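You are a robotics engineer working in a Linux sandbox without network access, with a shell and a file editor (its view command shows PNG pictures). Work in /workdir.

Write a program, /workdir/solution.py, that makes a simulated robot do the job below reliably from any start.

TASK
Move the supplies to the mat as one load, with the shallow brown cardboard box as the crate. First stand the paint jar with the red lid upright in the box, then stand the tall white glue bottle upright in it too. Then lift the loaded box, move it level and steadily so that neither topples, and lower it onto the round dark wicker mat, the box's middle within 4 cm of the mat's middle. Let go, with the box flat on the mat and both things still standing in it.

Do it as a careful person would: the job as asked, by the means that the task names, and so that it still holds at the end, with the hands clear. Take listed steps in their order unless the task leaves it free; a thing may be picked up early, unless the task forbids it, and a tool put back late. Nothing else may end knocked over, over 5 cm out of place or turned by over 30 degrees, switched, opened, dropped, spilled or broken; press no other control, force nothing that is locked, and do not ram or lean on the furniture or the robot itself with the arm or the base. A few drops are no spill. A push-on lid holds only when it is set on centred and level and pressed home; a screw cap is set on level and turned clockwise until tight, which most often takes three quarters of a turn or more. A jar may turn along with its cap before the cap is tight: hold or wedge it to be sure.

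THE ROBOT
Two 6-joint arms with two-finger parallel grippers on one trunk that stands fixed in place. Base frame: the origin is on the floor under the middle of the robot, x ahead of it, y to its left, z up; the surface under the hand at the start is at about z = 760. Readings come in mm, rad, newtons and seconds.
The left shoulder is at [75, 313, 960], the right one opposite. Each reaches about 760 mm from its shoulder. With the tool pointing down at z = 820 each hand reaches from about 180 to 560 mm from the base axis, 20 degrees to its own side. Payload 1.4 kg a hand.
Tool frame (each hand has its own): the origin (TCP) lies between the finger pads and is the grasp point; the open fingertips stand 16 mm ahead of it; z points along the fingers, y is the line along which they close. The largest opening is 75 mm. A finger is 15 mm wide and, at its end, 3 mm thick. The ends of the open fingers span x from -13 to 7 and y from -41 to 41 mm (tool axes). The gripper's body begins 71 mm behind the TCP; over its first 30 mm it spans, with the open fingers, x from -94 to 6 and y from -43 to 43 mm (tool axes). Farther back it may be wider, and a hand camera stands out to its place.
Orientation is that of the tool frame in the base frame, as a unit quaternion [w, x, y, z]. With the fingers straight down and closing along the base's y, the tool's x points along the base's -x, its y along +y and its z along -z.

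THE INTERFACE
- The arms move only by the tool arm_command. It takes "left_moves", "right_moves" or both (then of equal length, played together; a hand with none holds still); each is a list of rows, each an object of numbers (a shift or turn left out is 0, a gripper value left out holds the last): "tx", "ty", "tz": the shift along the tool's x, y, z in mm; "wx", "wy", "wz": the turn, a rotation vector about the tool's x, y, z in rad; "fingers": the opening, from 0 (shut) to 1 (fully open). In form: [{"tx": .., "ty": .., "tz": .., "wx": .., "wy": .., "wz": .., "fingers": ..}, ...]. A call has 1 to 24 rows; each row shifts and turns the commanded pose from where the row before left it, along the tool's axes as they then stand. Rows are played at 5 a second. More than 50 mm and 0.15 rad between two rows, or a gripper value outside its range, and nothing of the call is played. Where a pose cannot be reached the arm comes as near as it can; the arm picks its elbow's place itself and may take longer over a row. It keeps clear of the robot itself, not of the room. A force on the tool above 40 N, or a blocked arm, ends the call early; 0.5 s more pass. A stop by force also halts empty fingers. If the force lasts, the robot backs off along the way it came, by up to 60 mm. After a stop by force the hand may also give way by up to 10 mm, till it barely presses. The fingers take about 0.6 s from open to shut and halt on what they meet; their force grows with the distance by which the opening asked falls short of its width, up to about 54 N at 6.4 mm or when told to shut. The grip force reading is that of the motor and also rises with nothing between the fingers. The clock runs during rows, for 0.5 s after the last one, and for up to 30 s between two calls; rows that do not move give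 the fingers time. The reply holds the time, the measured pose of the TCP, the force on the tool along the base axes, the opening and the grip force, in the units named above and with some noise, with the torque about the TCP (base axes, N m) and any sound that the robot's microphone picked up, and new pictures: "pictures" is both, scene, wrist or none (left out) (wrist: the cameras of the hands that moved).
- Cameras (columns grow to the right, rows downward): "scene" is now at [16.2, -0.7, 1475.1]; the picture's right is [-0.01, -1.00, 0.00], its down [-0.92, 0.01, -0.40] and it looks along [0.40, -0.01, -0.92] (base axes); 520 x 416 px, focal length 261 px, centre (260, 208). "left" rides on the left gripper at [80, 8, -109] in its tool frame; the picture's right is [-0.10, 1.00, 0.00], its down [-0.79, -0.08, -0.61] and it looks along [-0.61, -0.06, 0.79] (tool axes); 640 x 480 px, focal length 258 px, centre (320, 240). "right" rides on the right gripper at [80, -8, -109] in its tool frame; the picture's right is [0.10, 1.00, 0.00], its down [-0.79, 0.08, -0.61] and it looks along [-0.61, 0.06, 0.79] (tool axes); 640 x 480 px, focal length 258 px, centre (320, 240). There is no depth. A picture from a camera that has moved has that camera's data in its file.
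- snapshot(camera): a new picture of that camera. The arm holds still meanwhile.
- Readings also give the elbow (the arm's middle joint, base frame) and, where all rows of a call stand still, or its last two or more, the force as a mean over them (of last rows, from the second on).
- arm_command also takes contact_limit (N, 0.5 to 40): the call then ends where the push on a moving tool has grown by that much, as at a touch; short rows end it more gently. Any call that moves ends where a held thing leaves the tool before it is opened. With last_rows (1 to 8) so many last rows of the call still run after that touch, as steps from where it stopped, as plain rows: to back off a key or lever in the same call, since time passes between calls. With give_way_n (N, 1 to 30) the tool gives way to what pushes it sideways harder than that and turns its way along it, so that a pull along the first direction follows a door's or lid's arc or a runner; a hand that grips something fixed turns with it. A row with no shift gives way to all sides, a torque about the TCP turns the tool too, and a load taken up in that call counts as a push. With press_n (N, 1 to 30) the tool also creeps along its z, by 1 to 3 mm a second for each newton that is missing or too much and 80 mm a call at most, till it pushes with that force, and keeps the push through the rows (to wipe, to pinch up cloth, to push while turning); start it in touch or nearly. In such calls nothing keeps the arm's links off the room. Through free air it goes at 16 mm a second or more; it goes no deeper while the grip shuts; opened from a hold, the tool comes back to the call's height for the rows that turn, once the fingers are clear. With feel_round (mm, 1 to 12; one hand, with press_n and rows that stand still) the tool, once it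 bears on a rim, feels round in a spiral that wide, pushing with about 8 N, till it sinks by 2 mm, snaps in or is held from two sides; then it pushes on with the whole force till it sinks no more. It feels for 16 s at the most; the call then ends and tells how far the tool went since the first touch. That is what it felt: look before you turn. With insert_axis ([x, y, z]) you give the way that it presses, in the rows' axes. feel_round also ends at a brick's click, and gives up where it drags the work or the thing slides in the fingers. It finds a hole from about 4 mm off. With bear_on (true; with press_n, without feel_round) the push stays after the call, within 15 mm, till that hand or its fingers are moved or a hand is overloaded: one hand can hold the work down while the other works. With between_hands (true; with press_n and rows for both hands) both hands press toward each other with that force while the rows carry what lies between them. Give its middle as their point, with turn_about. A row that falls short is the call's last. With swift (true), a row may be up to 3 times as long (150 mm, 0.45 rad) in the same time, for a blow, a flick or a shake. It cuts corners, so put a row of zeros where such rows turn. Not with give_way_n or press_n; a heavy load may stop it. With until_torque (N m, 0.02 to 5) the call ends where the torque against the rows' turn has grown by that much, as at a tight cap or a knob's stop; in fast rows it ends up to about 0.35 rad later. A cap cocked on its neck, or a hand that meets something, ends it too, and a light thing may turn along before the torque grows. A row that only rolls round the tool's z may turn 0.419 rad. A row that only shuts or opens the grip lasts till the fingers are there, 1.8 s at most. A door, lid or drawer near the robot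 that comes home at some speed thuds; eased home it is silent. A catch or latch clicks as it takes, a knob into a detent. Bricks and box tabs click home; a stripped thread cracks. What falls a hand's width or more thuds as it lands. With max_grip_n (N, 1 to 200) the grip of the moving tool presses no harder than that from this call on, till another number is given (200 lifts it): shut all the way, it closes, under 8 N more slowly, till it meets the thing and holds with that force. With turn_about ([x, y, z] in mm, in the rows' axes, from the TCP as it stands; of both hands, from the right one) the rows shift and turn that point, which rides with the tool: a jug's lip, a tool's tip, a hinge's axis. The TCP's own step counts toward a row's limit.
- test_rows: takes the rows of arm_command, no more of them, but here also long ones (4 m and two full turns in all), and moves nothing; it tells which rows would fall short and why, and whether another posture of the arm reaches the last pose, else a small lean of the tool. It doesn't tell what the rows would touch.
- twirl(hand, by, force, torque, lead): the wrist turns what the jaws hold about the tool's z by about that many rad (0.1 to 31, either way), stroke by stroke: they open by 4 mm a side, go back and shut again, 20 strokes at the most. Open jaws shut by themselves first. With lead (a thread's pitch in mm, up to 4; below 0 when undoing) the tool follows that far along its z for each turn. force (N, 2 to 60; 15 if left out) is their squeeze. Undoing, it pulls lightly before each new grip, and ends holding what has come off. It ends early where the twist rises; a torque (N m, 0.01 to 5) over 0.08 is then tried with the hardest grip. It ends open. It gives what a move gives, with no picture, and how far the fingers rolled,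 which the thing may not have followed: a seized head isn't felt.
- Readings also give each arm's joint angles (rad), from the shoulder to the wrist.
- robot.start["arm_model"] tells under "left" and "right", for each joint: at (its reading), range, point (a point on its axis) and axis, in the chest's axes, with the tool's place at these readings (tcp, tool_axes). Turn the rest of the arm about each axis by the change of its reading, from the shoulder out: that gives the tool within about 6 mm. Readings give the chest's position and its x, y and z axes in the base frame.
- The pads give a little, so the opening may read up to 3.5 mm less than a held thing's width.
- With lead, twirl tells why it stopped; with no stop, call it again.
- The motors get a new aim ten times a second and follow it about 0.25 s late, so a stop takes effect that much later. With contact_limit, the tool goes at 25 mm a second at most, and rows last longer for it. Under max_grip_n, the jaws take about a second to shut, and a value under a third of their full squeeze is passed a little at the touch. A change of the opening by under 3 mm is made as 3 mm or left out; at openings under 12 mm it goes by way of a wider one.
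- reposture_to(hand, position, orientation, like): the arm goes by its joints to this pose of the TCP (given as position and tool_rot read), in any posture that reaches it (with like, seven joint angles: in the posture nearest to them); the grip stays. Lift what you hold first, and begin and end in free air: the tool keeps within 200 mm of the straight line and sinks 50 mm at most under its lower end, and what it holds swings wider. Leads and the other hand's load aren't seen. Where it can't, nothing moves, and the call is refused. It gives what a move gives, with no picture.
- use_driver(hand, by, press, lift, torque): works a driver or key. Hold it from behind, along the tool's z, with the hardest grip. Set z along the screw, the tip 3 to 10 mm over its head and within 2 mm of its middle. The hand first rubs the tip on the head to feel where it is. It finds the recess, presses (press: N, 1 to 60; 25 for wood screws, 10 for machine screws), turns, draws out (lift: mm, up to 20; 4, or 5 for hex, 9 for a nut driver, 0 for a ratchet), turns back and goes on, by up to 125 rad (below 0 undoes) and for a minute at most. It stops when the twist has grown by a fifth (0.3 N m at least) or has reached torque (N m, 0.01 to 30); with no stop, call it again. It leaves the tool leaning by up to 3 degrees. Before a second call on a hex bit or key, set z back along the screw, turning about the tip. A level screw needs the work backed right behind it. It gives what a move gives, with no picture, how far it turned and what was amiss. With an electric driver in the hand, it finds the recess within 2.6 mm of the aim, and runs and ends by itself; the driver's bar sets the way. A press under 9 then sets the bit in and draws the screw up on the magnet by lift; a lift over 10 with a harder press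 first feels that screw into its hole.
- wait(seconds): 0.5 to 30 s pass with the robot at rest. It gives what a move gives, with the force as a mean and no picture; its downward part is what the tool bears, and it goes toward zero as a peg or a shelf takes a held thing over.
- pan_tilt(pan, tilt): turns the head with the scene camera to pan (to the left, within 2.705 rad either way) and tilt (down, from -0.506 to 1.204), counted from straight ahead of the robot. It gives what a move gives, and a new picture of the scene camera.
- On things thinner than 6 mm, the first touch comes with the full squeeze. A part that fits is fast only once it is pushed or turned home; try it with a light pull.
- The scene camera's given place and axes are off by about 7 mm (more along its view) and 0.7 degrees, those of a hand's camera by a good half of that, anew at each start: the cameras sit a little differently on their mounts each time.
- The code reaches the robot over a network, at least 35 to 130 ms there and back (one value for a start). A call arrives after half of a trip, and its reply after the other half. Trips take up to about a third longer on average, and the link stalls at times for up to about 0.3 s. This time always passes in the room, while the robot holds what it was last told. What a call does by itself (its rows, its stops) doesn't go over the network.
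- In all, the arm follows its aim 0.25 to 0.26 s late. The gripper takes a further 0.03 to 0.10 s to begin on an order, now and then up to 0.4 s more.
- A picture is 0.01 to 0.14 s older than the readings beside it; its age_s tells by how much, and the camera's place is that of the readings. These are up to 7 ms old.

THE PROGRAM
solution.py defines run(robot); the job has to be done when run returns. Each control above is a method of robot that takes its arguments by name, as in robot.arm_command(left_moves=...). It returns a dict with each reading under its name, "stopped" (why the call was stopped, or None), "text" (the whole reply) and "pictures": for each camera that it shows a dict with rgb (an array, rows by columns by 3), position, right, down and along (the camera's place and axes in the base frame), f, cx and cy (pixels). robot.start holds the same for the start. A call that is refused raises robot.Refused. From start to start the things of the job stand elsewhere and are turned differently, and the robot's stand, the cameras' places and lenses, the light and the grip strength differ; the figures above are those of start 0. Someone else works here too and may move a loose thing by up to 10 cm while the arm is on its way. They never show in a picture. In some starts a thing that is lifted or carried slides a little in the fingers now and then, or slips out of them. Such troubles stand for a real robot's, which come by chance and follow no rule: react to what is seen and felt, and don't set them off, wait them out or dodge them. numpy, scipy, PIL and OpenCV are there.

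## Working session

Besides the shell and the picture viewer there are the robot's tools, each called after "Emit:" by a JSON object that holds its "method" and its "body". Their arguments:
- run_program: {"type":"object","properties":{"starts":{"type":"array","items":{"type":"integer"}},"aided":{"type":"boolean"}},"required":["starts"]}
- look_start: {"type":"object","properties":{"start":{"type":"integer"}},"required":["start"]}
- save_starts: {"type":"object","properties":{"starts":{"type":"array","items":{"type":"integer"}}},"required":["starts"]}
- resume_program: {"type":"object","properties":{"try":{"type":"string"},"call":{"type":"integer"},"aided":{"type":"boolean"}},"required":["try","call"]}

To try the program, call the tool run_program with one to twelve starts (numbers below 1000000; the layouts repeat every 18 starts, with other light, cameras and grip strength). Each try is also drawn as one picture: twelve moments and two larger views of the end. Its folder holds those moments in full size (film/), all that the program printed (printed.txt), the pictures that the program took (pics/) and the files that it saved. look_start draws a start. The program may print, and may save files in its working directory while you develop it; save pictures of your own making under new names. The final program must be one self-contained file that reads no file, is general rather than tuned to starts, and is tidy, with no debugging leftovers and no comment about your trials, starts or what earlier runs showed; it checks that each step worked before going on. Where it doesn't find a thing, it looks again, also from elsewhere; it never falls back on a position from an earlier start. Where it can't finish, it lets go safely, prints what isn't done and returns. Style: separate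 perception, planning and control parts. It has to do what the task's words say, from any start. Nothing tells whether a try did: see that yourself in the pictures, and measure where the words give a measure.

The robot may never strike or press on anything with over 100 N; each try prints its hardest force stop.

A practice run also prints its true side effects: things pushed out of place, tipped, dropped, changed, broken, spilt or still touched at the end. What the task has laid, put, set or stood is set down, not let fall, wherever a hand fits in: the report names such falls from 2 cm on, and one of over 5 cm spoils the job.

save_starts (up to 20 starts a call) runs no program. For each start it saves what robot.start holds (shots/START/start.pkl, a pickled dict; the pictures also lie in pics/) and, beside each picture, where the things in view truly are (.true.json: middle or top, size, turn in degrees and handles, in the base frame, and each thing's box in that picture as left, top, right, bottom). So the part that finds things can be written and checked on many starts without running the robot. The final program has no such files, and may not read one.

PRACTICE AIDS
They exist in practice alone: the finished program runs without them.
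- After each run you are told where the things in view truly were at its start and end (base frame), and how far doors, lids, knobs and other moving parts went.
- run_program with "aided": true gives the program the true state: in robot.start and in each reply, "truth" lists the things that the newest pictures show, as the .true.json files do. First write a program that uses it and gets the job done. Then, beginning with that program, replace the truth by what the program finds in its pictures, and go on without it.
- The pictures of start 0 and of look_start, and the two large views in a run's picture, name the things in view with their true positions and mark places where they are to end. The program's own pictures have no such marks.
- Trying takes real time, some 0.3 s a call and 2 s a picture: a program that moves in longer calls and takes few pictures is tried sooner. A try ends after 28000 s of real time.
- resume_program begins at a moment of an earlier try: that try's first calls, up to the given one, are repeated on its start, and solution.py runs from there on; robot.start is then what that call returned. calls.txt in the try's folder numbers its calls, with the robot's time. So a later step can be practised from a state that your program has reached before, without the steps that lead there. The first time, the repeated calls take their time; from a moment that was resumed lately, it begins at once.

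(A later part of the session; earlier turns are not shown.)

Emit:
{"method": "run_program", "body": {"starts": [0,2,3,5,10,11], "aided": true}}

```text
start 0: the program ran to its end; ended at 51 s after 27 calls; force stops 0; side effects: none; picture: runs/004_start0/film.png
truly, at the start (base frame, mm): barn red paint jar middle [479.0, 198.0, 794.0], turned 74.0 degrees; gift box top [401.0, 32.0, 764.0], turned -11.0 degrees; glue bottle middle [472.0, 367.0, 847.0], turned 152.0 degrees; gift box middle [401.0, 32.0, 790.0], turned -11.0 degrees; wicker mat middle [490.0, -300.0, 764.0], turned -90.0 degrees; wood offcut middle [619.0, -59.0, 764.0], turned -105.0 degrees; wood offcut middle [645.0, -7.0, 764.0], turned -50.0 degrees; blank plaque middle [635.0, 130.0, 766.0], turned -86.0 degrees
truly, at the end (base frame, mm): barn red paint jar middle [479.0, 198.0, 794.0], turned 74.0 degrees; gift box top [401.0, 32.0, 764.0], turned -11.0 degrees; glue bottle middle [472.0, 367.0, 847.0], turned 152.0 degrees; gift box middle [401.0, 32.0, 790.0], turned -11.0 degrees; wicker mat middle [490.0, -300.0, 764.0], turned -90.0 degrees; month bar middle [719.0, -268.0, 765.0], turned 87.0 degrees; loaded glue stick middle [734.0, -462.0, 776.0], slid to 0.0 (shut 0.0, open 126.0); high digit cube middle [750.0, -400.0, 774.0], turned -90.0 degrees; low digit cube middle [772.0, -269.0, 782.0], turned -104.0 degrees; glue gun middle [713.0, -589.0, 776.0], turned -67.0 degrees; month bar middle [788.0, -291.0, 782.0], turned -107.0 degrees; glue gun trigger middle [715.0, -578.0, 776.0], turned to -0.0 degrees (shut 0.0, open 17.0); wood offcut middle [619.0, -59.0, 764.0], turned -105.0 degrees; block calendar middle [819.0, -301.0, 782.0],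 turned -104.0 degrees; house sign middle [853.0, -296.0, 764.0], turned -102.0 degrees; wood offcut middle [645.0, -7.0, 764.0], turned -50.0 degrees
truly, parts that move: loaded glue stick slides from 0 (shut) to 126 (open) mm: 0 at the start, 0 to 0 on the way, 0 at the end; glue gun trigger turns from 0 (shut) to 17 (open) degrees: -0 at the start, -0 to -0 on the way, -0 at the end
0.03, 0.05] w 75.0 0.0 None
view left t 19.5 cmd [ 442.  387. 1000.] meas-cmd [-4.7  0.  -1.1] rot [0.2 0.6 0.2] F [-6.3, -3.2, -3.3] T [0.08, 0.07, 0.08] w 75.0 0.0 None
view left t 21.3 cmd [ 450.  250. 1000.] meas-cmd [-0.5  2.3 -0.7] rot [ 0.3 -0.2  0.4] F [-7.9, -1.5, -3.6] T [-0.05, -0.02, 0.02] w 75.0 0.0 None
view left t 23.6 cmd [ 479.  198. 1000.] meas-cmd [0.2 1.2 1.6] rot [-0.3 -0.4 -0. ] F [0.1, 0.0, -0.1] T [0.05, 0.0, -0.06] w 75.0 0.0 None
view left t 25.1 cmd [ 401.   72. 1000.] meas-cmd [-0.5 -1.9 -3.5] rot [ 0.4  0.9 -0.1] F [2.2, -1.3, 1.0] T [0.0, 0.09, -0.1] w 75.0 0.0 None
view left t 27.3 cmd [ 401.   32. 1000.] meas-cmd [-1.1  0.2  1.7] rot [ 0.3 -0.4  0.4] F [-4.5, 0.8, -2.1] T [0.0, -0.04, 0.06] w 75.0 0.1 None
view left t 29.6 cmd [401.  32. 900.] meas-cmd [-1.4 -0.   3.5] rot [-0.4 -0.3 -0.2] F [-2.5, 3.1, 1.2] T [-0.03, -0.01, -0.08] w 75.0 0.0 None
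view left t 31.2 cmd [ 401.   32. 1000.] meas-cmd [ 1.3  0.7 -4.9] rot [ 0.4  0.7 -0.1] F [-3.0, 4.1, -3.8] T [-0.02, -0.04, -0.05] w 75.0 0.1 None
park left t 34.8 cmd [ 330.  450. 1030.] meas-cmd [ 1.5 -1.9  1.1] rot [ 0.4 -0.4  0.1] F [-2.7, -1.6, -3.2] T [0.05, -0.04, 0.09] w 75.0 0.1 None
park left t 36.8 cmd [ 200.  600. 1030.] meas-cmd [-1.3 -2.1 -0.7] rot [-0.4  0.5 -0.1] F [-0.7, -3.2, -2.3] T [-0.03, 0.03, 0.05] w 75.0 0.0 None
via right t 38.9 cmd [ 330. -400. 1000.] meas-cmd [-5.2  2.4 -1.2] rot [ 0.2  0.1 -0.1] F [-3.9, -0.7, -3.1] T [0.06, -0.02, 0.09] w 75.0 0.1 None
view right t 40.7 cmd [ 400. -250. 1000.] meas-cmd [-1.2  0.9 -1.1] rot [-0.1 -0.5 -0.5] F [-5.5, -1.1, -1.4] T [-0.01, -0.04, -0.08] w 75.0 0.0 None
view right t 42.6 cmd [ 381.  -68. 1000.] meas-cmd [-0.6 -1.3  2.2] rot [0.1 0.1 0. ] F [-3.4, -4.5, -3.8] T [0.09, -0.02, 0.07] w 75.0 0.1 None
view right t 44.2 cmd [ 381.  -68. 1000.] meas-cmd [-1.9  0.   2.5] rot [ 0.3 -0.4 -0.3] F [-0.2, 1.2, 0.8] T [-0.07, 0.01, -0.03] w 75.0 0.0 None
view right t 45.8 cmd [381. -53. 900.] meas-cmd [ 2.6 -0.2  5.4] rot [ 0.5 -0.2 -0.1] F [0.4, 0.1, 3.4] T [-0.05, 0.08, 0.03] w 75.0 0.0 None
view right t 46.8 cmd [401. -53. 850.] meas-cmd [2.2 2.4 7.3] rot [ 0.4 -0.7 -0.3] F [-1.3, -0.2, 1.5] T [-0.06, 0.01, -0.02] w 75.0 0.1 None
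view right t 49.5 cmd [ 451. -363.  850.] meas-cmd [-1.7  1.2 -0.9] rot [-0.4 -0.4 -0.3] F [-5.7, 2.8, -1.1] T [-0.08, -0.07, -0.03] w 75.0 0.0 None
shut right t 51.1 cmd [ 451. -363.  870.] meas-cmd [-4.3  1.1 -7.9] rot [-0.  1. -0.] F [2.2, 0.4, -1.7] T [0.01, -0.01, -0.02] w 0.0 39.2 None

start 2: the program ran to its end; ended at 52 s after 27 calls; force stops 0; side effects: gift box was dragged, not carried; picture: runs/004_start2/film.png
truly, at the start (base frame, mm): barn red paint jar middle [381.0, 218.0, 794.0], turned -1.0 degrees; gift box top [440.0, 60.0, 764.0], turned 0.0 degrees; glue bottle middle [396.0, 374.0, 847.0], turned -125.0 degrees; gift box middle [440.0, 60.0, 790.0], turned 0.0 degrees; wicker mat middle [490.0, -250.0, 764.0], turned -90.0 degrees; blank plaque middle [635.0, 180.0, 766.0], turned -86.0 degrees; rough plaque middle [630.0, 380.0, 766.0], turned -95.0 degrees
truly, at the end (base frame, mm): barn red paint jar middle [381.0, 218.0, 794.0], turned -1.0 degrees; gift box top [438.0, 22.0, 764.0], turned 4.0 degrees; glue bottle middle [396.0, 374.0, 847.0], turned -125.0 degrees; gift box middle [438.0, 22.0, 790.0], turned 4.0 degrees; wicker mat middle [490.0, -255.0, 764.0], turned -90.0 degrees; loaded glue stick middle [734.0, -411.0, 776.0], slid to 0.0 (shut 0.0, open 126.0); month bar middle [719.0, -218.0, 765.0], turned 87.0 degrees; high digit cube middle [750.0, -350.0, 774.0], turned -90.0 degrees; glue gun middle [713.0, -539.0, 776.0], turned -67.0 degrees; glue gun trigger middle [716.0, -528.0, 776.0], turned to -0.0 degrees (shut 0.0, open 17.0); low digit cube middle [772.0, -219.0, 782.0], turned -104.0 degrees; month bar middle [788.0, -241.0, 782.0], turned -106.0 degrees; block calendar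 middle [819.0, -251.0, 782.0], turned -104.0 degrees; wood offcut middle [619.0, -8.0, 764.0], turned -105.0 degrees; house sign middle [853.0, -246.0, 764.0], turned -102.0 degrees; glue gun cord middle [635.0, -709.0, 768.0]
truly, parts that move: loaded glue stick slides from 0 (shut) to 126 (open) mm: 0 at the start, 0 to 0 on the way, 0 at the end; glue gun trigger turns from 0 (shut) to 17 (open) degrees: -0 at the start, -0 to -0 on the way, -0 at the end
0.12] w 74.9 0.0 None
view left t 20.0 cmd [ 366.  394. 1000.] meas-cmd [0.9 0.9 3.1] rot [ 0.6 -0.2  0.2] F [-1.4, -2.3, 0.8] T [0.05, 0.06, 0.08] w 74.9 0.0 None
view left t 22.0 cmd [ 450.  250. 1000.] meas-cmd [-1.1  2.4  1.4] rot [ 0.3 -0.2  0.5] F [-8.2, -2.4, -4.4] T [0.07, -0.02, 0.07] w 74.9 0.2 None
view left t 24.1 cmd [ 381.  218. 1000.] meas-cmd [ 2.6 -0.7 -3.2] rot [-0.   0.1 -0.2] F [-1.3, 2.5, -2.3] T [-0.03, -0.09, -0.09] w 74.9 0.0 None
view left t 25.7 cmd [ 440.  100. 1000.] meas-cmd [-0.2  0.5  1.6] rot [-0.3 -0.2 -0.1] F [3.5, -1.2, 1.9] T [-0.01, 0.09, 0.02] w 74.9 0.0 None
view left t 27.9 cmd [ 440.   60. 1000.] meas-cmd [-0.2 -0.3  1.4] rot [ 0.  -0.5  0.1] F [-9.1, 2.2, -3.6] T [0.01, -0.04, 0.11] w 74.9 0.0 None
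view left t 30.0 cmd [440.  60. 900.] meas-cmd [1.7 0.7 6. ] rot [-0.3 -0.7 -0.3] F [0.1, -0.1, 2.1] T [0.05, 0.09, -0.08] w 74.9 0.0 None
view left t 31.6 cmd [ 440.   60. 1000.] meas-cmd [  0.6  -0.4 -10. ] rot [ 0.5  0.7 -0.4] F [1.2, 0.9, -2.9] T [-0.11, -0.02, -0.08] w 74.9 0.0 None
park left t 34.9 cmd [ 330.  450. 1030.] meas-cmd [ 0.   1.  -1.1] rot [ 0.2 -0.2  0.3] F [-2.6, -2.2, -4.4] T [0.01, -0.03, 0.0] w 74.9 0.1 None
park left t 36.9 cmd [ 200.  600. 1030.] meas-cmd [ 0.2 -2.7  0. ] rot [-0.2  0.2 -0. ] F [-1.1, -5.6, -4.5] T [0.03, 0.02, 0.08] w 74.9 0.0 None
via right t 39.0 cmd [ 330. -400. 1000.] meas-cmd [-1.8  0.6 -0.6] rot [ 0.1 -0.  -0.1] F [-2.0, -0.3, -1.1] T [0.02, 0.01, 0.0] w 74.9 0.1 None
view right t 40.9 cmd [ 400. -250. 1000.] meas-cmd [-0.3 -1.9  1. ] rot [ 0.1 -0.5 -0.4] F [-0.1, 0.2, -1.4] T [-0.03, -0.04, -0.11] w 74.9 0.2 None
view right t 43.1 cmd [ 420.  -40. 1000.] meas-cmd [-1.  -1.5  0.7] rot [ 0.2 -0.1  0.2] F [-6.2, -7.7, -3.6] T [0.07, -0.01, 0.09] w 74.9 0.1 None
view right t 44.7 cmd [ 420.  -40. 1000.] meas-cmd [-0.5  0.   2.1] rot [ 0.3 -0.9 -0.2] F [-3.8, -2.7, -1.6] T [0.02, -0.04, -0.06] w 74.9 0.1 None
view right t 46.3 cmd [420. -25. 900.] meas-cmd [2.  0.9 7.6] rot [ 0.7 -0.8  0.1] F [1.0, 1.2, 2.5] T [-0.01, 0.08, 0.12] w 74.9 0.0 None
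view right t 47.2 cmd [440. -25. 850.] meas-cmd [0.5 3.4 6.3] rot [ 0.4 -0.8 -0.3] F [-1.0, 1.1, 2.9] T [-0.04, 0.03, -0.03] w 74.9 0.1 None
view right t 50.0 cmd [ 490. -335.  850.] meas-cmd [-0.  -1.8  3. ] rot [-0.2 -0.7 -0.5] F [-4.2, 0.3, 0.0] T [-0.02, -0.02, -0.09] w 74.9 0.0 None
shut right t 51.5 cmd [ 490. -335.  870.] meas-cmd [-4.6 -0.8 -9. ] rot [ 0.1  1.2 -0.3] F [-0.2, -0.2, -3.5] T [-0.01, -0.03, -0.04] w 0.0 37.6 None

start 3: the program ran to its end; ended at 52 s after 27 calls; force stops 0; side effects: none; picture: runs/004_start3/film.png
truly, at the start (base frame, mm): barn red paint jar middle [339.0, 217.0, 794.0], turned 11.0 degrees; gift box top [390.0, 60.0, 764.0], turned 0.0 degrees; glue bottle middle [411.0, 412.0, 847.0], turned -71.0 degrees; gift box middle [390.0, 60.0, 790.0], turned 0.0 degrees; wicker mat middle [440.0, -250.0, 764.0], turned -90.0 degrees; blank plaque middle [585.0, 180.0, 766.0], turned -86.0 degrees; rough plaque middle [580.0, 380.0, 766.0], turned -95.0 degrees
truly, at the end (base frame, mm): barn red paint jar middle [339.0, 217.0, 794.0], turned 11.0 degrees; gift box top [390.0, 60.0, 764.0], turned 0.0 degrees; glue bottle middle [411.0, 412.0, 847.0], turned -71.0 degrees; gift box middle [390.0, 60.0, 790.0], turned 0.0 degrees; wicker mat middle [440.0, -250.0, 764.0], turned -90.0 degrees; loaded glue stick middle [684.0, -411.0, 776.0], slid to 0.0 (shut 0.0, open 126.0); month bar middle [669.0, -218.0, 765.0], turned 87.0 degrees; high digit cube middle [700.0, -350.0, 774.0], turned -90.0 degrees; glue gun middle [663.0, -539.0, 776.0], turned -67.0 degrees; glue gun trigger middle [666.0, -528.0, 776.0], turned to -0.0 degrees (shut 0.0, open 17.0); low digit cube middle [722.0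, -219.0, 782.0], turned -104.0 degrees; month bar middle [738.0, -241.0, 782.0], turned -106.0 degrees; block calendar middle [769.0, -251.0, 782.0], turned -104.0 degrees; wood offcut middle [569.0, -8.0, 764.0], turned -105.0 degrees; house sign middle [803.0, -246.0, 764.0], turned -102.0 degrees; glue gun cord middle [585.0, -709.0, 768.0]
truly, parts that move: loaded glue stick slides from 0 (shut) to 126 (open) mm: 0 at the start, 0 to 0 on the way, 0 at the end; glue gun trigger turns from 0 (shut) to 17 (open) degrees: -0 at the start, -0 to -0 on the way, -0 at the end
-0.03, 0.11] w 74.9 0.0 None
view left t 20.2 cmd [ 381.  432. 1000.] meas-cmd [-0.9 -0.7 -0.5] rot [0.2 0.4 0. ] F [-5.0, -5.6, -5.0] T [0.11, 0.0, 0.08] w 74.9 0.1 None
view left t 22.2 cmd [ 450.  250. 1000.] meas-cmd [-1.5  3.5 -0.1] rot [ 0.3 -0.1  0.7] F [-6.4, -2.9, -3.5] T [0.08, -0.01, 0.02] w 74.9 0.0 None
view left t 24.4 cmd [ 339.  217. 1000.] meas-cmd [ 3.6 -0.2 -0.6] rot [-0.4 -0.3 -0.2] F [6.2, 0.4, 2.9] T [-0.03, -0.03, -0.08] w 74.9 0.0 None
view left t 25.9 cmd [ 390.  100. 1000.] meas-cmd [-2.6  2.1  0.5] rot [ 0.   0.2 -0.3] F [-4.8, 5.7, -3.1] T [-0.01, 0.01, -0.08] w 74.9 0.1 None
view left t 28.1 cmd [ 390.   60. 1000.] meas-cmd [-1.7 -0.1  0.7] rot [ 0.2 -0.4  0.3] F [-4.5, 1.2, -2.9] T [0.02, -0.05, 0.1] w 74.9 0.0 None
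view left t 30.2 cmd [390.  60. 900.] meas-cmd [-0.1  0.7  4.5] rot [-0.6 -0.1 -0.4] F [-2.6, 3.1, 0.0] T [-0.02, 0.0, -0.03] w 74.9 0.0 None
view left t 31.8 cmd [ 390.   60. 1000.] meas-cmd [-0.8  0.9 -7.1] rot [ 0.3  0.7 -0.5] F [-1.6, 3.6, -3.9] T [-0.05, -0.06, -0.07] w 74.9 0.1 None
park left t 35.2 cmd [ 330.  450. 1030.] meas-cmd [-1.1 -0.9 -1.7] rot [ 0.4 -0.2  0.1] F [-1.4, -2.1, -2.3] T [0.06, -0.05, 0.1] w 74.9 0.1 None
park left t 37.1 cmd [ 200.  600. 1030.] meas-cmd [ 0.  -3.  -1.3] rot [-0.5  0.2  0.2] F [0.1, -4.7, -3.8] T [0.03, 0.03, 0.07] w 74.9 0.0 None
via right t 39.3 cmd [ 330. -400. 1000.] meas-cmd [-2.5  1.2 -1.1] rot [0.4 0.1 0.1] F [-5.0, 1.0, -3.7] T [-0.01, -0.03, -0.05] w 74.9 0.0 None
view right t 41.1 cmd [ 400. -250. 1000.] meas-cmd [-1.1 -1.6  0.3] rot [ 0.  -0.  -0.6] F [-5.6, -0.7, -4.0] T [-0.05, -0.09, -0.08] w 74.9 0.0 None
view right t 43.2 cmd [ 370.  -40. 1000.] meas-cmd [-1.3 -1.4  0.4] rot [0.4 0.1 0.1] F [-3.6, -6.0, -3.1] T [0.08, 0.01, 0.12] w 74.9 0.0 None
view right t 44.8 cmd [ 370.  -40. 1000.] meas-cmd [-1.2  0.5  1.7] rot [ 0.4 -0.3 -0.4] F [-1.2, -1.0, -0.7] T [-0.02, 0.0, -0.11] w 74.9 0.0 None
view right t 46.3 cmd [370. -25. 900.] meas-cmd [1.1 0.5 5.6] rot [ 0.7 -0.3  0.1] F [2.3, 1.3, 1.7] T [-0.01, 0.16, 0.11] w 74.9 0.0 None
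view right t 47.3 cmd [390. -25. 850.] meas-cmd [0.5 3.1 6.3] rot [ 0.7 -0.8 -0.2] F [-1.3, -0.5, 2.7] T [-0.06, 0.06, -0.01] w 74.9 0.1 None
view right t 50.1 cmd [ 440. -335.  850.] meas-cmd [-1.7  0.9  1.7] rot [-0.  -0.2 -0.4] F [-3.0, 0.5, 0.5] T [-0.02, -0.02, -0.11] w 74.9 0.0 None
shut right t 51.6 cmd [ 440. -335.  870.] meas-cmd [-4.   1.3 -7.5] rot [ 0.   0.9 -0.2] F [0.2, 0.9, -2.4] T [-0.05, -0.03, 0.02] w 0.0 40.7 None

start 5: the program ran to its end; ended at 54 s after 27 calls; force stops 0; side effects: none; picture: runs/004_start5/film.png
truly, at the start (base frame, mm): barn red paint jar middle [399.0, 185.0, 794.0], turned 125.0 degrees; gift box top [490.0, 10.0, 764.0], turned 0.0 degrees; glue bottle middle [452.0, 303.0, 847.0], turned -68.0 degrees; gift box middle [490.0, 10.0, 790.0], turned 0.0 degrees; wicker mat middle [540.0, -300.0, 764.0], turned -90.0 degrees; blank plaque middle [685.0, 130.0, 766.0], turned -86.0 degrees; rough plaque middle [680.0, 330.0, 766.0], turned -95.0 degrees
truly, at the end (base frame, mm): barn red paint jar middle [399.0, 185.0, 794.0], turned 125.0 degrees; gift box top [490.0, 10.0, 764.0], turned 0.0 degrees; glue bottle middle [452.0, 303.0, 847.0], turned -68.0 degrees; gift box middle [490.0, 10.0, 790.0], turned 0.0 degrees; wicker mat middle [540.0, -300.0, 764.0], turned -90.0 degrees; loaded glue stick middle [784.0, -462.0, 776.0], slid to 0.0 (shut 0.0, open 126.0); month bar middle [769.0, -268.0, 765.0], turned 87.0 degrees; high digit cube middle [800.0, -400.0, 774.0], turned -90.0 degrees; glue gun middle [763.0, -589.0, 776.0], turned -67.0 degrees; glue gun trigger middle [765.0, -578.0, 776.0], turned to -0.0 degrees (shut 0.0, open 17.0); low digit cube middle [822.0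, -269.0, 782.0], turned -104.0 degrees; month bar middle [838.0, -291.0, 782.0], turned -107.0 degrees; block calendar middle [869.0, -301.0, 782.0], turned -104.0 degrees; wood offcut middle [669.0, -59.0, 764.0], turned -105.0 degrees; house sign middle [903.0, -296.0, 764.0], turned -102.0 degrees; glue gun cord middle [685.0, -759.0, 768.0]
truly, parts that move: loaded glue stick slides from 0 (shut) to 126 (open) mm: 0 at the start, 0 to 0 on the way, 0 at the end; glue gun trigger turns from 0 (shut) to 17 (open) degrees: -0 at the start, -0 to -0 on the way, -0 at the end
.07, 0.06] w 74.9 0.1 None
view left t 20.6 cmd [ 422.  323. 1000.] meas-cmd [-1.2  1.3 -2.2] rot [0.2 0.8 0.5] F [-1.6, -1.5, -0.4] T [0.06, 0.02, 0.08] w 74.9 0.1 None
view left t 22.4 cmd [ 450.  250. 1000.] meas-cmd [-0.8  3.2 -1.2] rot [ 0.2 -0.2  0.7] F [-7.2, -2.2, -3.6] T [0.12, -0.02, 0.08] w 74.9 0.1 None
view left t 24.7 cmd [ 399.  185. 1000.] meas-cmd [0.2 0.3 1.4] rot [-0.4 -0.5 -0.4] F [-4.0, 3.0, -3.2] T [-0.08, -0.05, -0.12] w 74.9 0.1 None
view left t 26.6 cmd [ 490.   50. 1000.] meas-cmd [0.3 0.4 2.4] rot [-0.4 -0.3 -0. ] F [-10.6, 6.4, -5.7] T [-0.09, -0.04, -0.04] w 74.9 0.1 None
view left t 28.9 cmd [ 490.   10. 1000.] meas-cmd [ 0.  -1.3  3. ] rot [-0.1 -0.6  0.3] F [0.8, -0.2, 0.9] T [0.11, 0.05, 0.11] w 74.9 0.1 None
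view left t 31.2 cmd [490.  10. 900.] meas-cmd [0.7 0.3 5.6] rot [-0.4 -0.  -0.2] F [-5.0, 4.8, -0.1] T [-0.04, 0.04, -0.12] w 74.9 0.1 None
view left t 32.9 cmd [ 490.   10. 1000.] meas-cmd [ 1.6 -0.8 -4.2] rot [-0.1  0.7 -0.3] F [-1.8, 1.4, -1.2] T [-0.08, -0.03, -0.06] w 74.9 0.2 None
park left t 36.7 cmd [ 330.  450. 1030.] meas-cmd [-1.2  1.2 -0.1] rot [ 0.2 -0.1  0.4] F [-2.1, -2.0, -0.7] T [0.07, 0.01, 0.1] w 74.9 0.1 None
park left t 38.8 cmd [ 200.  600. 1030.] meas-cmd [-1.3 -3.9 -0.7] rot [-0.1  0.3  0. ] F [-2.2, -6.2, -4.2] T [0.07, -0.07, -0.03] w 74.9 0.0 None
via right t 41.0 cmd [ 330. -400. 1000.] meas-cmd [-2.9  0.9 -1.9] rot [0.1 0.2 0.1] F [-5.8, 1.6, -3.8] T [-0.03, -0.02, -0.03] w 74.9 0.2 None
view right t 42.9 cmd [ 400. -250. 1000.] meas-cmd [-1.9 -2.3  0. ] rot [-0.3 -0.3 -0.7] F [-6.3, -0.1, -3.4] T [0.02, -0.07, -0.05] w 74.9 0.1 None
view right t 44.8 cmd [ 470.  -90. 1000.] meas-cmd [-3.6 -2.5  1.2] rot [0.1 0.2 0.3] F [-6.1, -4.8, -3.7] T [0.02, 0.06, 0.1] w 74.9 0.0 None
view right t 46.6 cmd [ 470.  -90. 1000.] meas-cmd [-1.   0.4  3.4] rot [ 0.1 -0.4 -0.1] F [2.4, 3.0, 3.1] T [-0.09, 0.03, -0.1] w 74.9 0.0 None
view right t 48.4 cmd [470. -75. 900.] meas-cmd [0.9 0.2 2.6] rot [ 0.3 -0.2  0.1] F [-3.7, -2.4, -0.4] T [0.01, -0.02, -0.01] w 74.9 0.1 None
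view right t 49.5 cmd [490. -75. 850.] meas-cmd [ 1.3 -0.1  6.2] rot [ 0.2 -0.7 -0.3] F [-4.5, -1.5, 0.8] T [-0.04, 0.04, -0.08] w 74.9 0.1 None
view right t 52.4 cmd [ 540. -385.  850.] meas-cmd [-0.6  1.1  3.5] rot [-0.3 -0.5 -0.3] F [-7.8, 2.0, 0.0] T [-0.05, -0.07, -0.08] w 74.9 0.1 None
shut right t 54.1 cmd [ 540. -385.  870.] meas-cmd [-1.5  2.4 -4.9] rot [ 0.   0.6 -0.2] F [-1.5, 0.8, -1.3] T [-0.01, -0.06, 0.04] w 0.0 45.6 None

start 10: the program ran to its end; ended at 53 s after 27 calls; force stops 0; side effects: none; picture: runs/004_start10/film.png
truly, at the start (base frame, mm): barn red paint jar middle [373.0, 259.0, 794.0], turned 44.0 degrees; gift box top [440.0, 110.0, 764.0], turned 0.0 degrees; glue bottle middle [325.0, 395.0, 847.0], turned -170.0 degrees; gift box middle [440.0, 110.0, 790.0], turned 0.0 degrees; wicker mat middle [490.0, -200.0, 764.0], turned -90.0 degrees; blank plaque middle [635.0, 230.0, 766.0], turned -86.0 degrees; rough plaque middle [630.0, 430.0, 766.0], turned -95.0 degrees
truly, at the end (base frame, mm): barn red paint jar middle [373.0, 259.0, 794.0], turned 44.0 degrees; gift box top [442.0, 97.0, 764.0], turned -1.0 degrees; glue bottle middle [325.0, 395.0, 847.0], turned -170.0 degrees; gift box middle [442.0, 97.0, 790.0], turned -1.0 degrees; wicker mat middle [490.0, -200.0, 764.0], turned -90.0 degrees; loaded glue stick middle [734.0, -362.0, 776.0], slid to 0.0 (shut 0.0, open 126.0); high digit cube middle [750.0, -300.0, 774.0], turned -90.0 degrees; month bar middle [719.0, -168.0, 765.0], turned 87.0 degrees; glue gun middle [713.0, -489.0, 776.0], turned -67.0 degrees; glue gun trigger middle [715.0, -478.0, 776.0], turned to -0.0 degrees (shut 0.0, open 17.0); low digit cube middle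 [772.0, -169.0, 782.0], turned -104.0 degrees; month bar middle [788.0, -191.0, 782.0], turned -107.0 degrees; block calendar middle [819.0, -201.0, 782.0], turned -104.0 degrees; wood offcut middle [619.0, 41.0, 764.0], turned -105.0 degrees; house sign middle [853.0, -196.0, 764.0], turned -102.0 degrees; glue gun cord middle [635.0, -659.0, 768.0]
truly, parts that move: loaded glue stick slides from 0 (shut) to 126 (open) mm: 0 at the start, 0 to 0 on the way, 0 at the end; glue gun trigger turns from 0 (shut) to 17 (open) degrees: -0 at the start, -0 to -0 on the way, -0 at the end
 0.06, 0.1] w 75.1 0.0 None
view left t 20.8 cmd [ 295.  415. 1000.] meas-cmd [2.6 1.3 1.7] rot [ 0.6 -0.1  0.4] F [1.0, 0.0, 0.5] T [0.06, 0.04, 0.04] w 75.1 0.1 None
view left t 23.0 cmd [ 450.  250. 1000.] meas-cmd [-2.3  2.3  1.5] rot [ 0.2 -0.2  0.4] F [-6.8, -0.5, -2.7] T [0.07, -0.03, 0.0] w 75.1 0.0 None
view left t 25.2 cmd [ 373.  259. 1000.] meas-cmd [ 1.8  0.9 -0.9] rot [-0.1  0.1 -0.1] F [5.4, -0.4, 2.2] T [-0.05, -0.01, -0.07] w 75.1 0.0 None
view left t 26.9 cmd [ 440.  150. 1000.] meas-cmd [-1.4  1.9  1.5] rot [-0.2  0.1 -0.2] F [-5.7, 3.3, -4.4] T [-0.01, -0.03, -0.04] w 75.1 0.1 None
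view left t 29.2 cmd [ 440.  110. 1000.] meas-cmd [-1.1 -1.1  1.9] rot [ 0.1 -0.4 -0. ] F [2.4, -1.1, 1.0] T [0.12, 0.02, 0.06] w 75.1 0.0 None
view left t 31.4 cmd [440. 110. 900.] meas-cmd [ 1.2 -0.2  6. ] rot [-0.1 -0.4 -0.1] F [-2.3, 2.0, 1.0] T [-0.01, 0.02, -0.07] w 75.1 0.1 None
view left t 33.0 cmd [ 440.  110. 1000.] meas-cmd [-0.8  0.6 -7.6] rot [ 0.6  1.1 -0.3] F [0.7, 1.2, -3.5] T [-0.06, -0.02, -0.09] w 75.1 0.1 None
park left t 36.0 cmd [ 330.  450. 1030.] meas-cmd [-0.5 -1.2 -0.1] rot [ 0.1 -0.1  0.2] F [0.2, -1.9, -0.1] T [0.04, -0.03, 0.06] w 75.1 0.0 None
park left t 38.0 cmd [ 200.  600. 1030.] meas-cmd [ 0.5 -4.  -0.6] rot [-0.3  0.2 -0. ] F [1.7, -1.2, 0.1] T [-0.05, -0.01, 0.09] w 75.1 0.1 None
via right t 40.2 cmd [ 330. -400. 1000.] meas-cmd [-3.5  0.6 -1.4] rot [ 0.3  0.2 -0.1] F [-4.5, 0.7, -4.0] T [0.06, -0.05, 0.02] w 75.1 0.0 None
view right t 42.0 cmd [ 400. -250. 1000.] meas-cmd [-1.2 -1.9  0.8] rot [-0.3 -0.2 -0.8] F [-3.4, -1.2, -2.3] T [0.01, 0.0, 0.01] w 75.1 0.0 None
view right t 44.5 cmd [ 420.   10. 1000.] meas-cmd [-0.7 -1.6  2.8] rot [ 0.3 -0.1  0.3] F [-6.9, -8.8, -4.9] T [0.07, 0.01, 0.09] w 75.1 0.0 None
view right t 46.1 cmd [ 420.   10. 1000.] meas-cmd [-0.4 -0.3  3.8] rot [ 0.3 -0.5 -0.4] F [-9.0, -6.5, -4.8] T [0.05, -0.05, -0.05] w 75.1 0.1 None
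view right t 47.7 cmd [420.  25. 900.] meas-cmd [ 2.  -0.9  5.7] rot [ 0.8 -0.3 -0.1] F [2.2, 0.9, 1.7] T [-0.08, 0.08, 0.06] w 75.1 0.2 None
view right t 48.7 cmd [440.  25. 850.] meas-cmd [0.6 1.4 5.6] rot [ 0.4 -0.4 -0.3] F [-0.7, -0.2, 1.4] T [0.0, 0.01, -0.03] w 75.1 0.0 None
view right t 51.5 cmd [ 490. -285.  850.] meas-cmd [-4.1 -1.1 -4.5] rot [-0.1  0.8 -0.5] F [-1.7, 0.5, -1.2] T [-0.03, -0.04, -0.07] w 75.1 0.0 None
shut right t 53.1 cmd [ 490. -285.  870.] meas-cmd [-4.  -1.  -6.9] rot [-0.   1.1 -0.5] F [0.0, 0.3, -2.8] T [0.0, -0.03, -0.04] w 0.0 37.1 None

start 11: the program ran to its end; ended at 53 s after 27 calls; force stops 0; side effects: none; picture: runs/004_start11/film.png
truly, at the start (base frame, mm): barn red paint jar middle [417.0, 308.0, 794.0], turned -33.0 degrees; gift box top [353.0, 133.0, 764.0], turned -1.0 degrees; glue bottle middle [320.0, 439.0, 847.0], turned -171.0 degrees; gift box middle [353.0, 133.0, 790.0], turned -1.0 degrees; wicker mat middle [440.0, -200.0, 764.0], turned -90.0 degrees; wood offcut middle [569.0, 42.0, 764.0], turned -105.0 degrees; wood offcut middle [595.0, 93.0, 764.0], turned -50.0 degrees; blank plaque middle [585.0, 230.0, 766.0], turned -86.0 degrees; rough plaque middle [580.0, 430.0, 766.0], turned -95.0 degrees
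truly, at the end (base frame, mm): barn red paint jar middle [417.0, 308.0, 794.0], turned -33.0 degrees; gift box top [354.0, 110.0, 764.0], turned -1.0 degrees; glue bottle middle [320.0, 439.0, 847.0], turned -171.0 degrees; gift box middle [354.0, 110.0, 790.0], turned -1.0 degrees; wicker mat middle [440.0, -200.0, 764.0], turned -90.0 degrees; month bar middle [669.0, -168.0, 765.0], turned 87.0 degrees; loaded glue stick middle [684.0, -361.0, 776.0], slid to 0.0 (shut 0.0, open 126.0); high digit cube middle [700.0, -300.0, 774.0], turned -90.0 degrees; low digit cube middle [722.0, -169.0, 782.0], turned -104.0 degrees; glue gun middle [663.0, -489.0, 776.0], turned -67.0 degrees; glue gun trigger middle [666.0, -478.0, 776.0], turned to -0.0 degrees (shut 0.0, open 17.0); wood offcut middle [569.0, 42.0, 764.0], turned -105.0 degrees; block calendar middle [769.0, -201.0, 782.0], turned -104.0 degrees; house sign middle [803.0, -196.0, 764.0], turned -102.0 degrees; wood offcut middle [595.0, 93.0, 764.0], turned -50.0 degrees; glue gun cord middle [585.0, -659.0, 768.0]
truly, parts that move: glue gun trigger turns from 0 (shut) to 17 (open) degrees: -0 at the start, -0 to -0 on the way, -0 at the end; loaded glue stick slides from 0 (shut) to 126 (open) mm: 0 at the start, 0 to 0 on the way, 0 at the end
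.02, 0.08, 0.05] w 75.0 0.1 None
view left t 21.0 cmd [ 290.  459. 1000.] meas-cmd [-2.8 -3.4 -3.9] rot [0.3 0.4 0.2] F [-2.7, -3.8, -4.4] T [0.09, 0.04, 0.08] w 75.0 0.3 None
view left t 23.4 cmd [ 450.  250. 1000.] meas-cmd [-2.   2.5  1.9] rot [ 0.1 -0.2  0.3] F [-5.3, -1.1, -3.1] T [0.04, -0.01, -0.01] w 75.0 0.1 None
view left t 25.6 cmd [ 417.  308. 1000.] meas-cmd [-0.8  0.5 -2.4] rot [-0.3  0.4 -0.4] F [-2.5, -0.3, -2.9] T [0.0, -0.07, -0.07] w 75.0 0.0 None
view left t 27.2 cmd [ 353.  173. 1000.] meas-cmd [-2.  -1.6 -0.4] rot [ 0.1  0.4 -0.4] F [4.7, -2.4, 2.6] T [0.02, 0.1, -0.07] w 75.0 0.1 None
view left t 29.4 cmd [ 353.  133. 1000.] meas-cmd [-2.3  1.1 -1.9] rot [0.1 0.  0.2] F [-1.9, -1.2, -2.0] T [0.08, 0.0, 0.07] w 75.0 0.1 None
view left t 31.6 cmd [353. 133. 900.] meas-cmd [ 1.4 -0.6  4.2] rot [-0.4 -0.2 -0.6] F [0.8, 1.1, 2.5] T [0.02, 0.11, -0.09] w 75.0 0.1 None
view left t 33.4 cmd [ 353.  133. 1000.] meas-cmd [-0.4 -1.4 -2.2] rot [ 0.2  0.6 -0.4] F [3.6, -2.5, 1.8] T [0.01, 0.08, -0.12] w 75.0 0.0 None
park left t 36.1 cmd [ 330.  450. 1030.] meas-cmd [-0.9  0.6 -1.2] rot [ 0.4 -0.   0.4] F [-3.5, -2.4, -4.0] T [0.06, -0.08, 0.11] w 75.0 0.1 None
park left t 38.2 cmd [ 200.  600. 1030.] meas-cmd [ 0.2 -1.3 -2.8] rot [-0.3  0.4  0. ] F [-3.3, -5.8, -4.3] T [0.05, -0.05, -0.03] w 75.0 0.1 None
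via right t 40.4 cmd [ 330. -400. 1000.] meas-cmd [-0.5  1.5  0.1] rot [0.1 0.2 0.4] F [-3.1, 1.0, -2.0] T [0.05, -0.05, 0.08] w 75.0 0.0 None
view right t 42.2 cmd [ 400. -250. 1000.] meas-cmd [-1.4 -1.4  0.5] rot [-0.2 -0.4 -0.3] F [-6.6, -1.1, -4.6] T [0.01, -0.05, -0.04] w 75.0 0.0 None
view right t 44.8 cmd [ 333.   33. 1000.] meas-cmd [-2.9  0.3 -0.8] rot [0.3 0.1 0.2] F [-3.0, -6.7, -3.6] T [0.07, -0.01, 0.07] w 75.0 0.1 None
view right t 46.3 cmd [ 333.   33. 1000.] meas-cmd [-2.2  0.1  1.9] rot [ 0.3 -0.5 -0.2] F [-6.0, -6.2, -3.6] T [0.05, -0.08, -0.05] w 75.0 0.1 None
view right t 47.9 cmd [333.  48. 900.] meas-cmd [-0.3  1.8  7. ] rot [0.4 0.2 0.1] F [-0.8, -2.7, 0.7] T [-0.01, 0.07, 0.07] w 75.0 0.1 None
view right t 48.9 cmd [353.  48. 850.] meas-cmd [0.8 3.  7.2] rot [ 0.8 -0.5 -0.3] F [-2.8, -3.2, 1.1] T [-0.01, -0.01, -0.04] w 75.0 0.0 None
view right t 51.7 cmd [ 403. -262.  850.] meas-cmd [-1.1  0.1 -3.3] rot [-0.1  0.6 -0.2] F [3.2, 1.8, -0.1] T [-0.02, 0.04, -0.11] w 75.0 0.1 None
shut right t 53.3 cmd [ 403. -262.  870.] meas-cmd [-4.3 -0.1 -6.1] rot [-0.   0.8 -0. ] F [-0.3, -0.3, -1.8] T [0.0, 0.02, 0.0] w 0.0 40.8 None
```

```bash
cd /workdir && python3 - <<'E'
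import pickle, numpy as np, cv2
from PIL import Image
L=pickle.load(open('runs/004_start2/log.pkl','rb'))
ims=[cv2.resize(t[4]['pictures'][t[1]]['rgb'],(480,360),interpolation=cv2.INTER_AREA) for t in L if t[0] in('view','shut')]
print(len(ims))
Image.fromarray(np.vstack([np.hstack(ims[i*4:i*4+4]) for i in range(4)])).save('view/a.png')
E
```

```text
16
```

View /workdir/view/a.png

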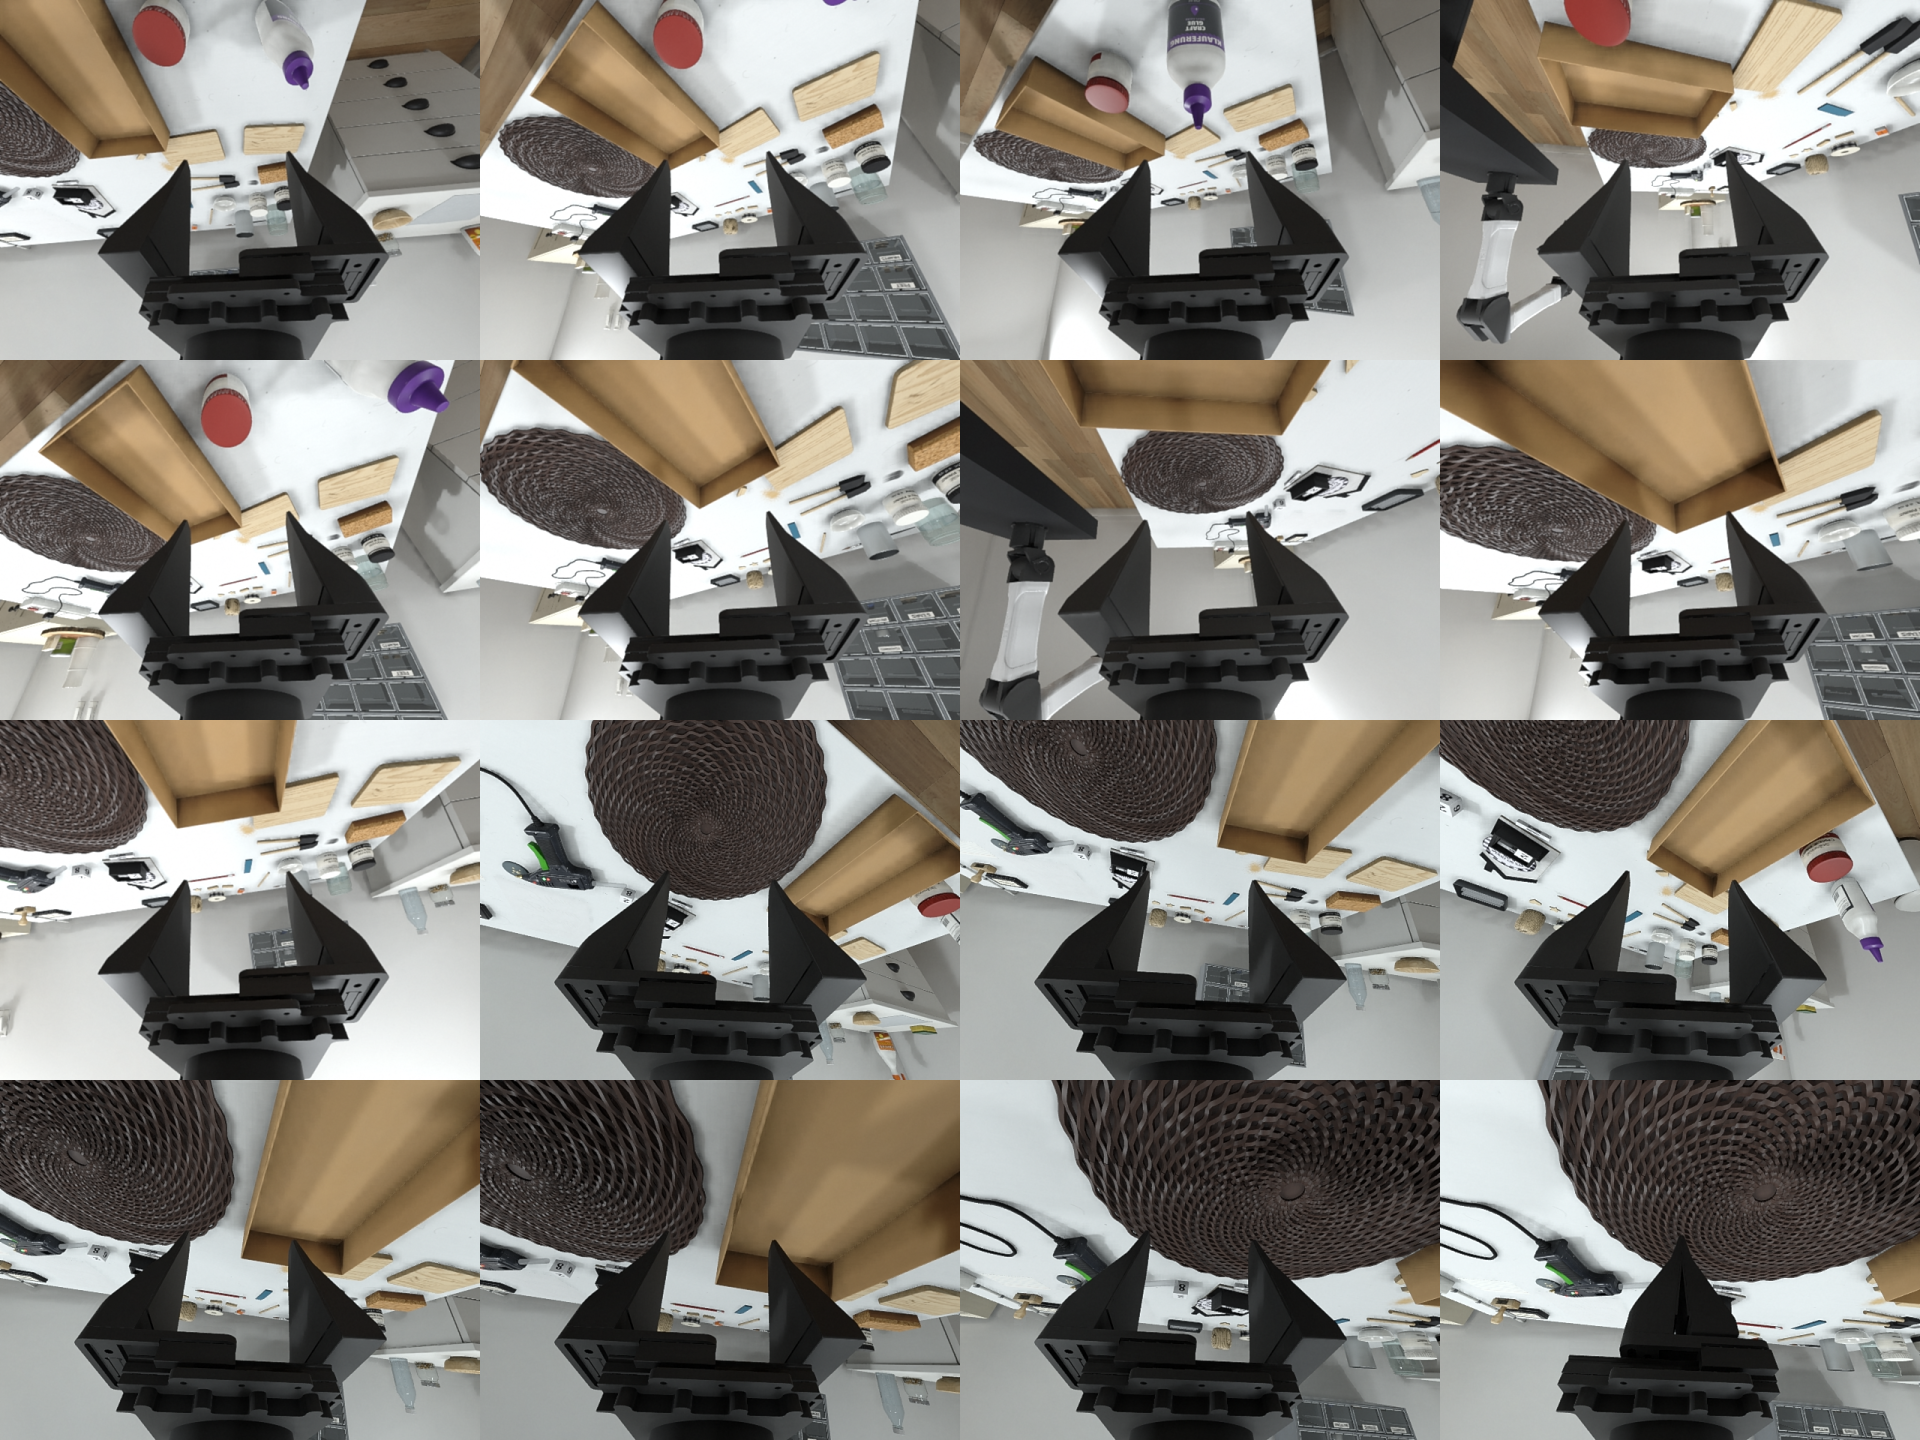

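```bash
cd /workdir && cat > tools/col.py <<'E'
import pickle, json, numpy as np, cv2
np.set_printoptions(precision=2,suppress=True,linewidth=180)
def white(rgb):
    x=rgb[::3,::3].reshape(-1,3).astype(float)+1
    ok=(x.max(1)<251)&(x.min(1)>0.72*x.max(1))
    x=x[ok]; x=x[x.sum(1)>np.percentile(x.sum(1),50)]
    return np.median(x,0)
def proj(p,P):
    R=np.array([p['right'],p['down'],p['along']]); c=(np.atleast_2d(P)-p['position'])@R.T
    return c[:,:2]/c[:,2:]*p['f']+[p['cx'],p['cy']]
for i in range(18):
    s=pickle.load(open(f'shots/{i}/start.pkl','rb'))
    for cam in ['scene','left']:
        p=s['pictures'][cam]; w=white(p['rgb'])
        x=(cv2.GaussianBlur(p['rgb'],(0,0),0.8).astype(float)+2)/(w+2)
        rg=np.log(x[...,0]/x[...,1]); gb=np.log(x[...,1]/x[...,2]); v=x.mean(2)
        out=f'{i:2d} {cam:5s} {w}'
        for n,m in [('box',(gb>0.45)&(rg>0.15)&(rg<0.5)&(v>0.25)),('red',(rg>0.7)&(v>0.1)&(np.abs(gb)<0.4)),('pur',(gb<-0.5)&(rg>0.2)&(v>0.1))]:
            if m.sum()>5: out+=f' | {n} {m.sum():5d} '+str(np.array([np.median(a[m]) for a in (rg,gb,v)]))
        print(out)
E
python3 tools/col.py; python3 - <<'E'
import pickle, numpy as np, cv2,sys
from PIL import Image
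exec(open('/workdir/tools/col.py').read().split('for i in range(18)')[0])
rows=[]
for i,cam in [(3,'left'),(10,'right'),(13,'right')]:
    p=pickle.load(open(f'/workdir/shots/{i}/start.pkl','rb'))['pictures'][cam]; w=white(p['rgb'])
    x=(cv2.GaussianBlur(p['rgb'],(0,0),0.8).astype(float)+2)/(w+2)
    rg=np.log(x[...,0]/x[...,1]); gb=np.log(x[...,1]/x[...,2])
    f=lambda a: cv2.applyColorMap(np.clip(a*255,0,255).astype(np.uint8),cv2.COLORMAP_TURBO)[...,::-1]
    rows.append(np.hstack([p['rgb'],f(rg),f(gb)])[:380])
Image.fromarray(np.vstack(rows)).save('/workdir/view/a.png')
E
```

```text
 0 scene [188. 182. 175.] | box   716 [0.3  0.49 0.39] | red   142 [0.72 0.06 0.52] | pur    74 [ 0.36 -0.64  0.42]
 0 left  [163. 159. 153.] | box  3444 [0.32 0.5  0.43] | red   166 [0.78 0.06 0.32] | pur    39 [ 0.33 -0.6   0.36]
 1 scene [194. 196. 197.] | box   495 [0.3  0.48 0.44] | red    44 [0.72 0.04 0.54] | pur    37 [ 0.34 -0.65  0.41]
 1 left  [166. 159. 153.] | box   256 [0.28 0.46 0.49] | red   856 [0.75 0.02 0.68] | pur    28 [ 0.26 -0.57  0.45]
 2 scene [180. 182. 181.] | box   357 [0.32 0.5  0.38] | red    69 [0.71 0.04 0.51] | pur    26 [ 0.31 -0.6   0.4 ]
 2 left  [202. 203. 197.] | box  3394 [0.29 0.47 0.43] | red  2091 [0.81 0.04 0.47] | pur  1124 [ 0.4  -0.75  0.4 ]
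 3 scene [215. 197. 185.] | box   494 [0.34 0.52 0.38] | red     8 [0.79 0.08 0.48]
 3 left  [190. 190. 193.] | box  8465 [0.28 0.5  0.36] | red  2038 [0.8  0.08 0.44] | pur   283 [ 0.41 -0.74  0.28]
 4 scene [191. 197. 195.] | box   487 [0.3  0.49 0.41] | red    18 [0.84 0.07 0.56] | pur    67 [ 0.35 -0.65  0.44]
 4 left  [168. 165. 160.] | box  2002 [0.3  0.49 0.4 ] | red    84 [0.77 0.1  0.3 ] | pur   539 [ 0.42 -0.75  0.41]
 5 scene [193. 194. 192.] | box   484 [0.29 0.48 0.4 ] | red    23 [0.78 0.06 0.37]
 5 left  [201. 196. 186.] | box  4583 [0.29 0.49 0.43] | red  1695 [0.75 0.06 0.51] | pur    21 [ 0.28 -0.52  0.32]
 6 scene [215. 207. 197.] | box   344 [0.29 0.49 0.39]
 6 left  [194. 195. 188.] | box  4659 [0.3  0.5  0.38] | red   549 [0.74 0.05 0.49] | pur   435 [ 0.43 -0.74  0.33]
 7 scene [177. 178. 172.] | box   674 [0.32 0.5  0.41] | red   199 [0.78 0.07 0.56] | pur    56 [ 0.35 -0.67  0.47]
 7 left  [161. 155. 145.] | box  2515 [0.3  0.5  0.48]
 8 scene [198. 185. 178.] | box   848 [0.33 0.52 0.34] | red    94 [0.72 0.06 0.52] | pur    15 [ 0.41 -0.7   0.35]
 8 left  [201. 194. 188.] | box  5705 [0.32 0.51 0.34] | red  1433 [0.79 0.08 0.46]
 9 scene [199. 193. 187.] | box   631 [0.32 0.49 0.37] | red    41 [0.76 0.06 0.51] | pur    40 [ 0.33 -0.6   0.41]
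 9 left  [209. 205. 201.] | box  4191 [0.3  0.5  0.35] | red  1447 [0.74 0.06 0.49] | pur   217 [ 0.41 -0.73  0.35]
10 scene [192. 212. 223.] | box   452 [0.32 0.49 0.43] | red    20 [0.84 0.05 0.57] | pur    56 [ 0.34 -0.66  0.37]
10 left  [200. 195. 188.] | box  4639 [0.3  0.48 0.41] | red  1912 [0.79 0.06 0.48] | pur  1598 [ 0.44 -0.78  0.34]
11 scene [161. 163. 166.] | box   556 [0.33 0.52 0.39] | red   144 [0.74 0.05 0.52]
11 left  [202. 203. 199.] | box  3265 [0.31 0.48 0.39] | red   873 [0.78 0.06 0.52] | pur   773 [ 0.41 -0.73  0.4 ]
12 scene [181. 179. 175.] | box   831 [0.32 0.52 0.38] | red    28 [0.84 0.08 0.33] | pur    52 [ 0.37 -0.64  0.37]
12 left  [197. 186. 175.] | pur   656 [ 0.36 -0.78  0.73]
13 scene [169. 168. 164.] | box   580 [0.36 0.53 0.41] | red    95 [0.72 0.05 0.54] | pur    29 [ 0.35 -0.65  0.43]
13 left  [173. 171. 166.] | box  2070 [0.32 0.51 0.47] | red   684 [0.75 0.06 0.58]
14 scene [184. 195. 198.] | box   467 [0.32 0.52 0.36] | red     9 [0.8  0.03 0.53]
14 left  [202. 200. 196.] | box  7337 [0.3  0.5  0.36] | red  1447 [0.83 0.08 0.43]
15 scene [177. 178. 177.] | box   538 [0.31 0.51 0.39] | red   288 [0.81 0.06 0.47] | pur    75 [ 0.4  -0.72  0.41]
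15 left  [208. 203. 195.] | box 10731 [0.3  0.5  0.38] | red  4521 [0.95 0.11 0.37] | pur   680 [ 0.46 -0.78  0.3 ]
16 scene [193.  194.  192.5] | box   817 [0.32 0.5  0.38] | red   138 [0.73 0.06 0.53] | pur    19 [ 0.31 -0.59  0.33]
16 left  [200. 200. 194.] | box  3867 [0.3  0.47 0.43] | red  1119 [0.85 0.06 0.5 ] | pur    74 [ 0.36 -0.62  0.46]
17 scene [183. 188. 192.] | box   463 [0.35 0.52 0.35] | red    87 [0.73 0.04 0.5 ] | pur    53 [ 0.34 -0.67  0.42]
17 left  [152. 152. 151.] | box  1875 [0.33 0.5  0.51] | red   138 [0.79 0.04 0.36]
```

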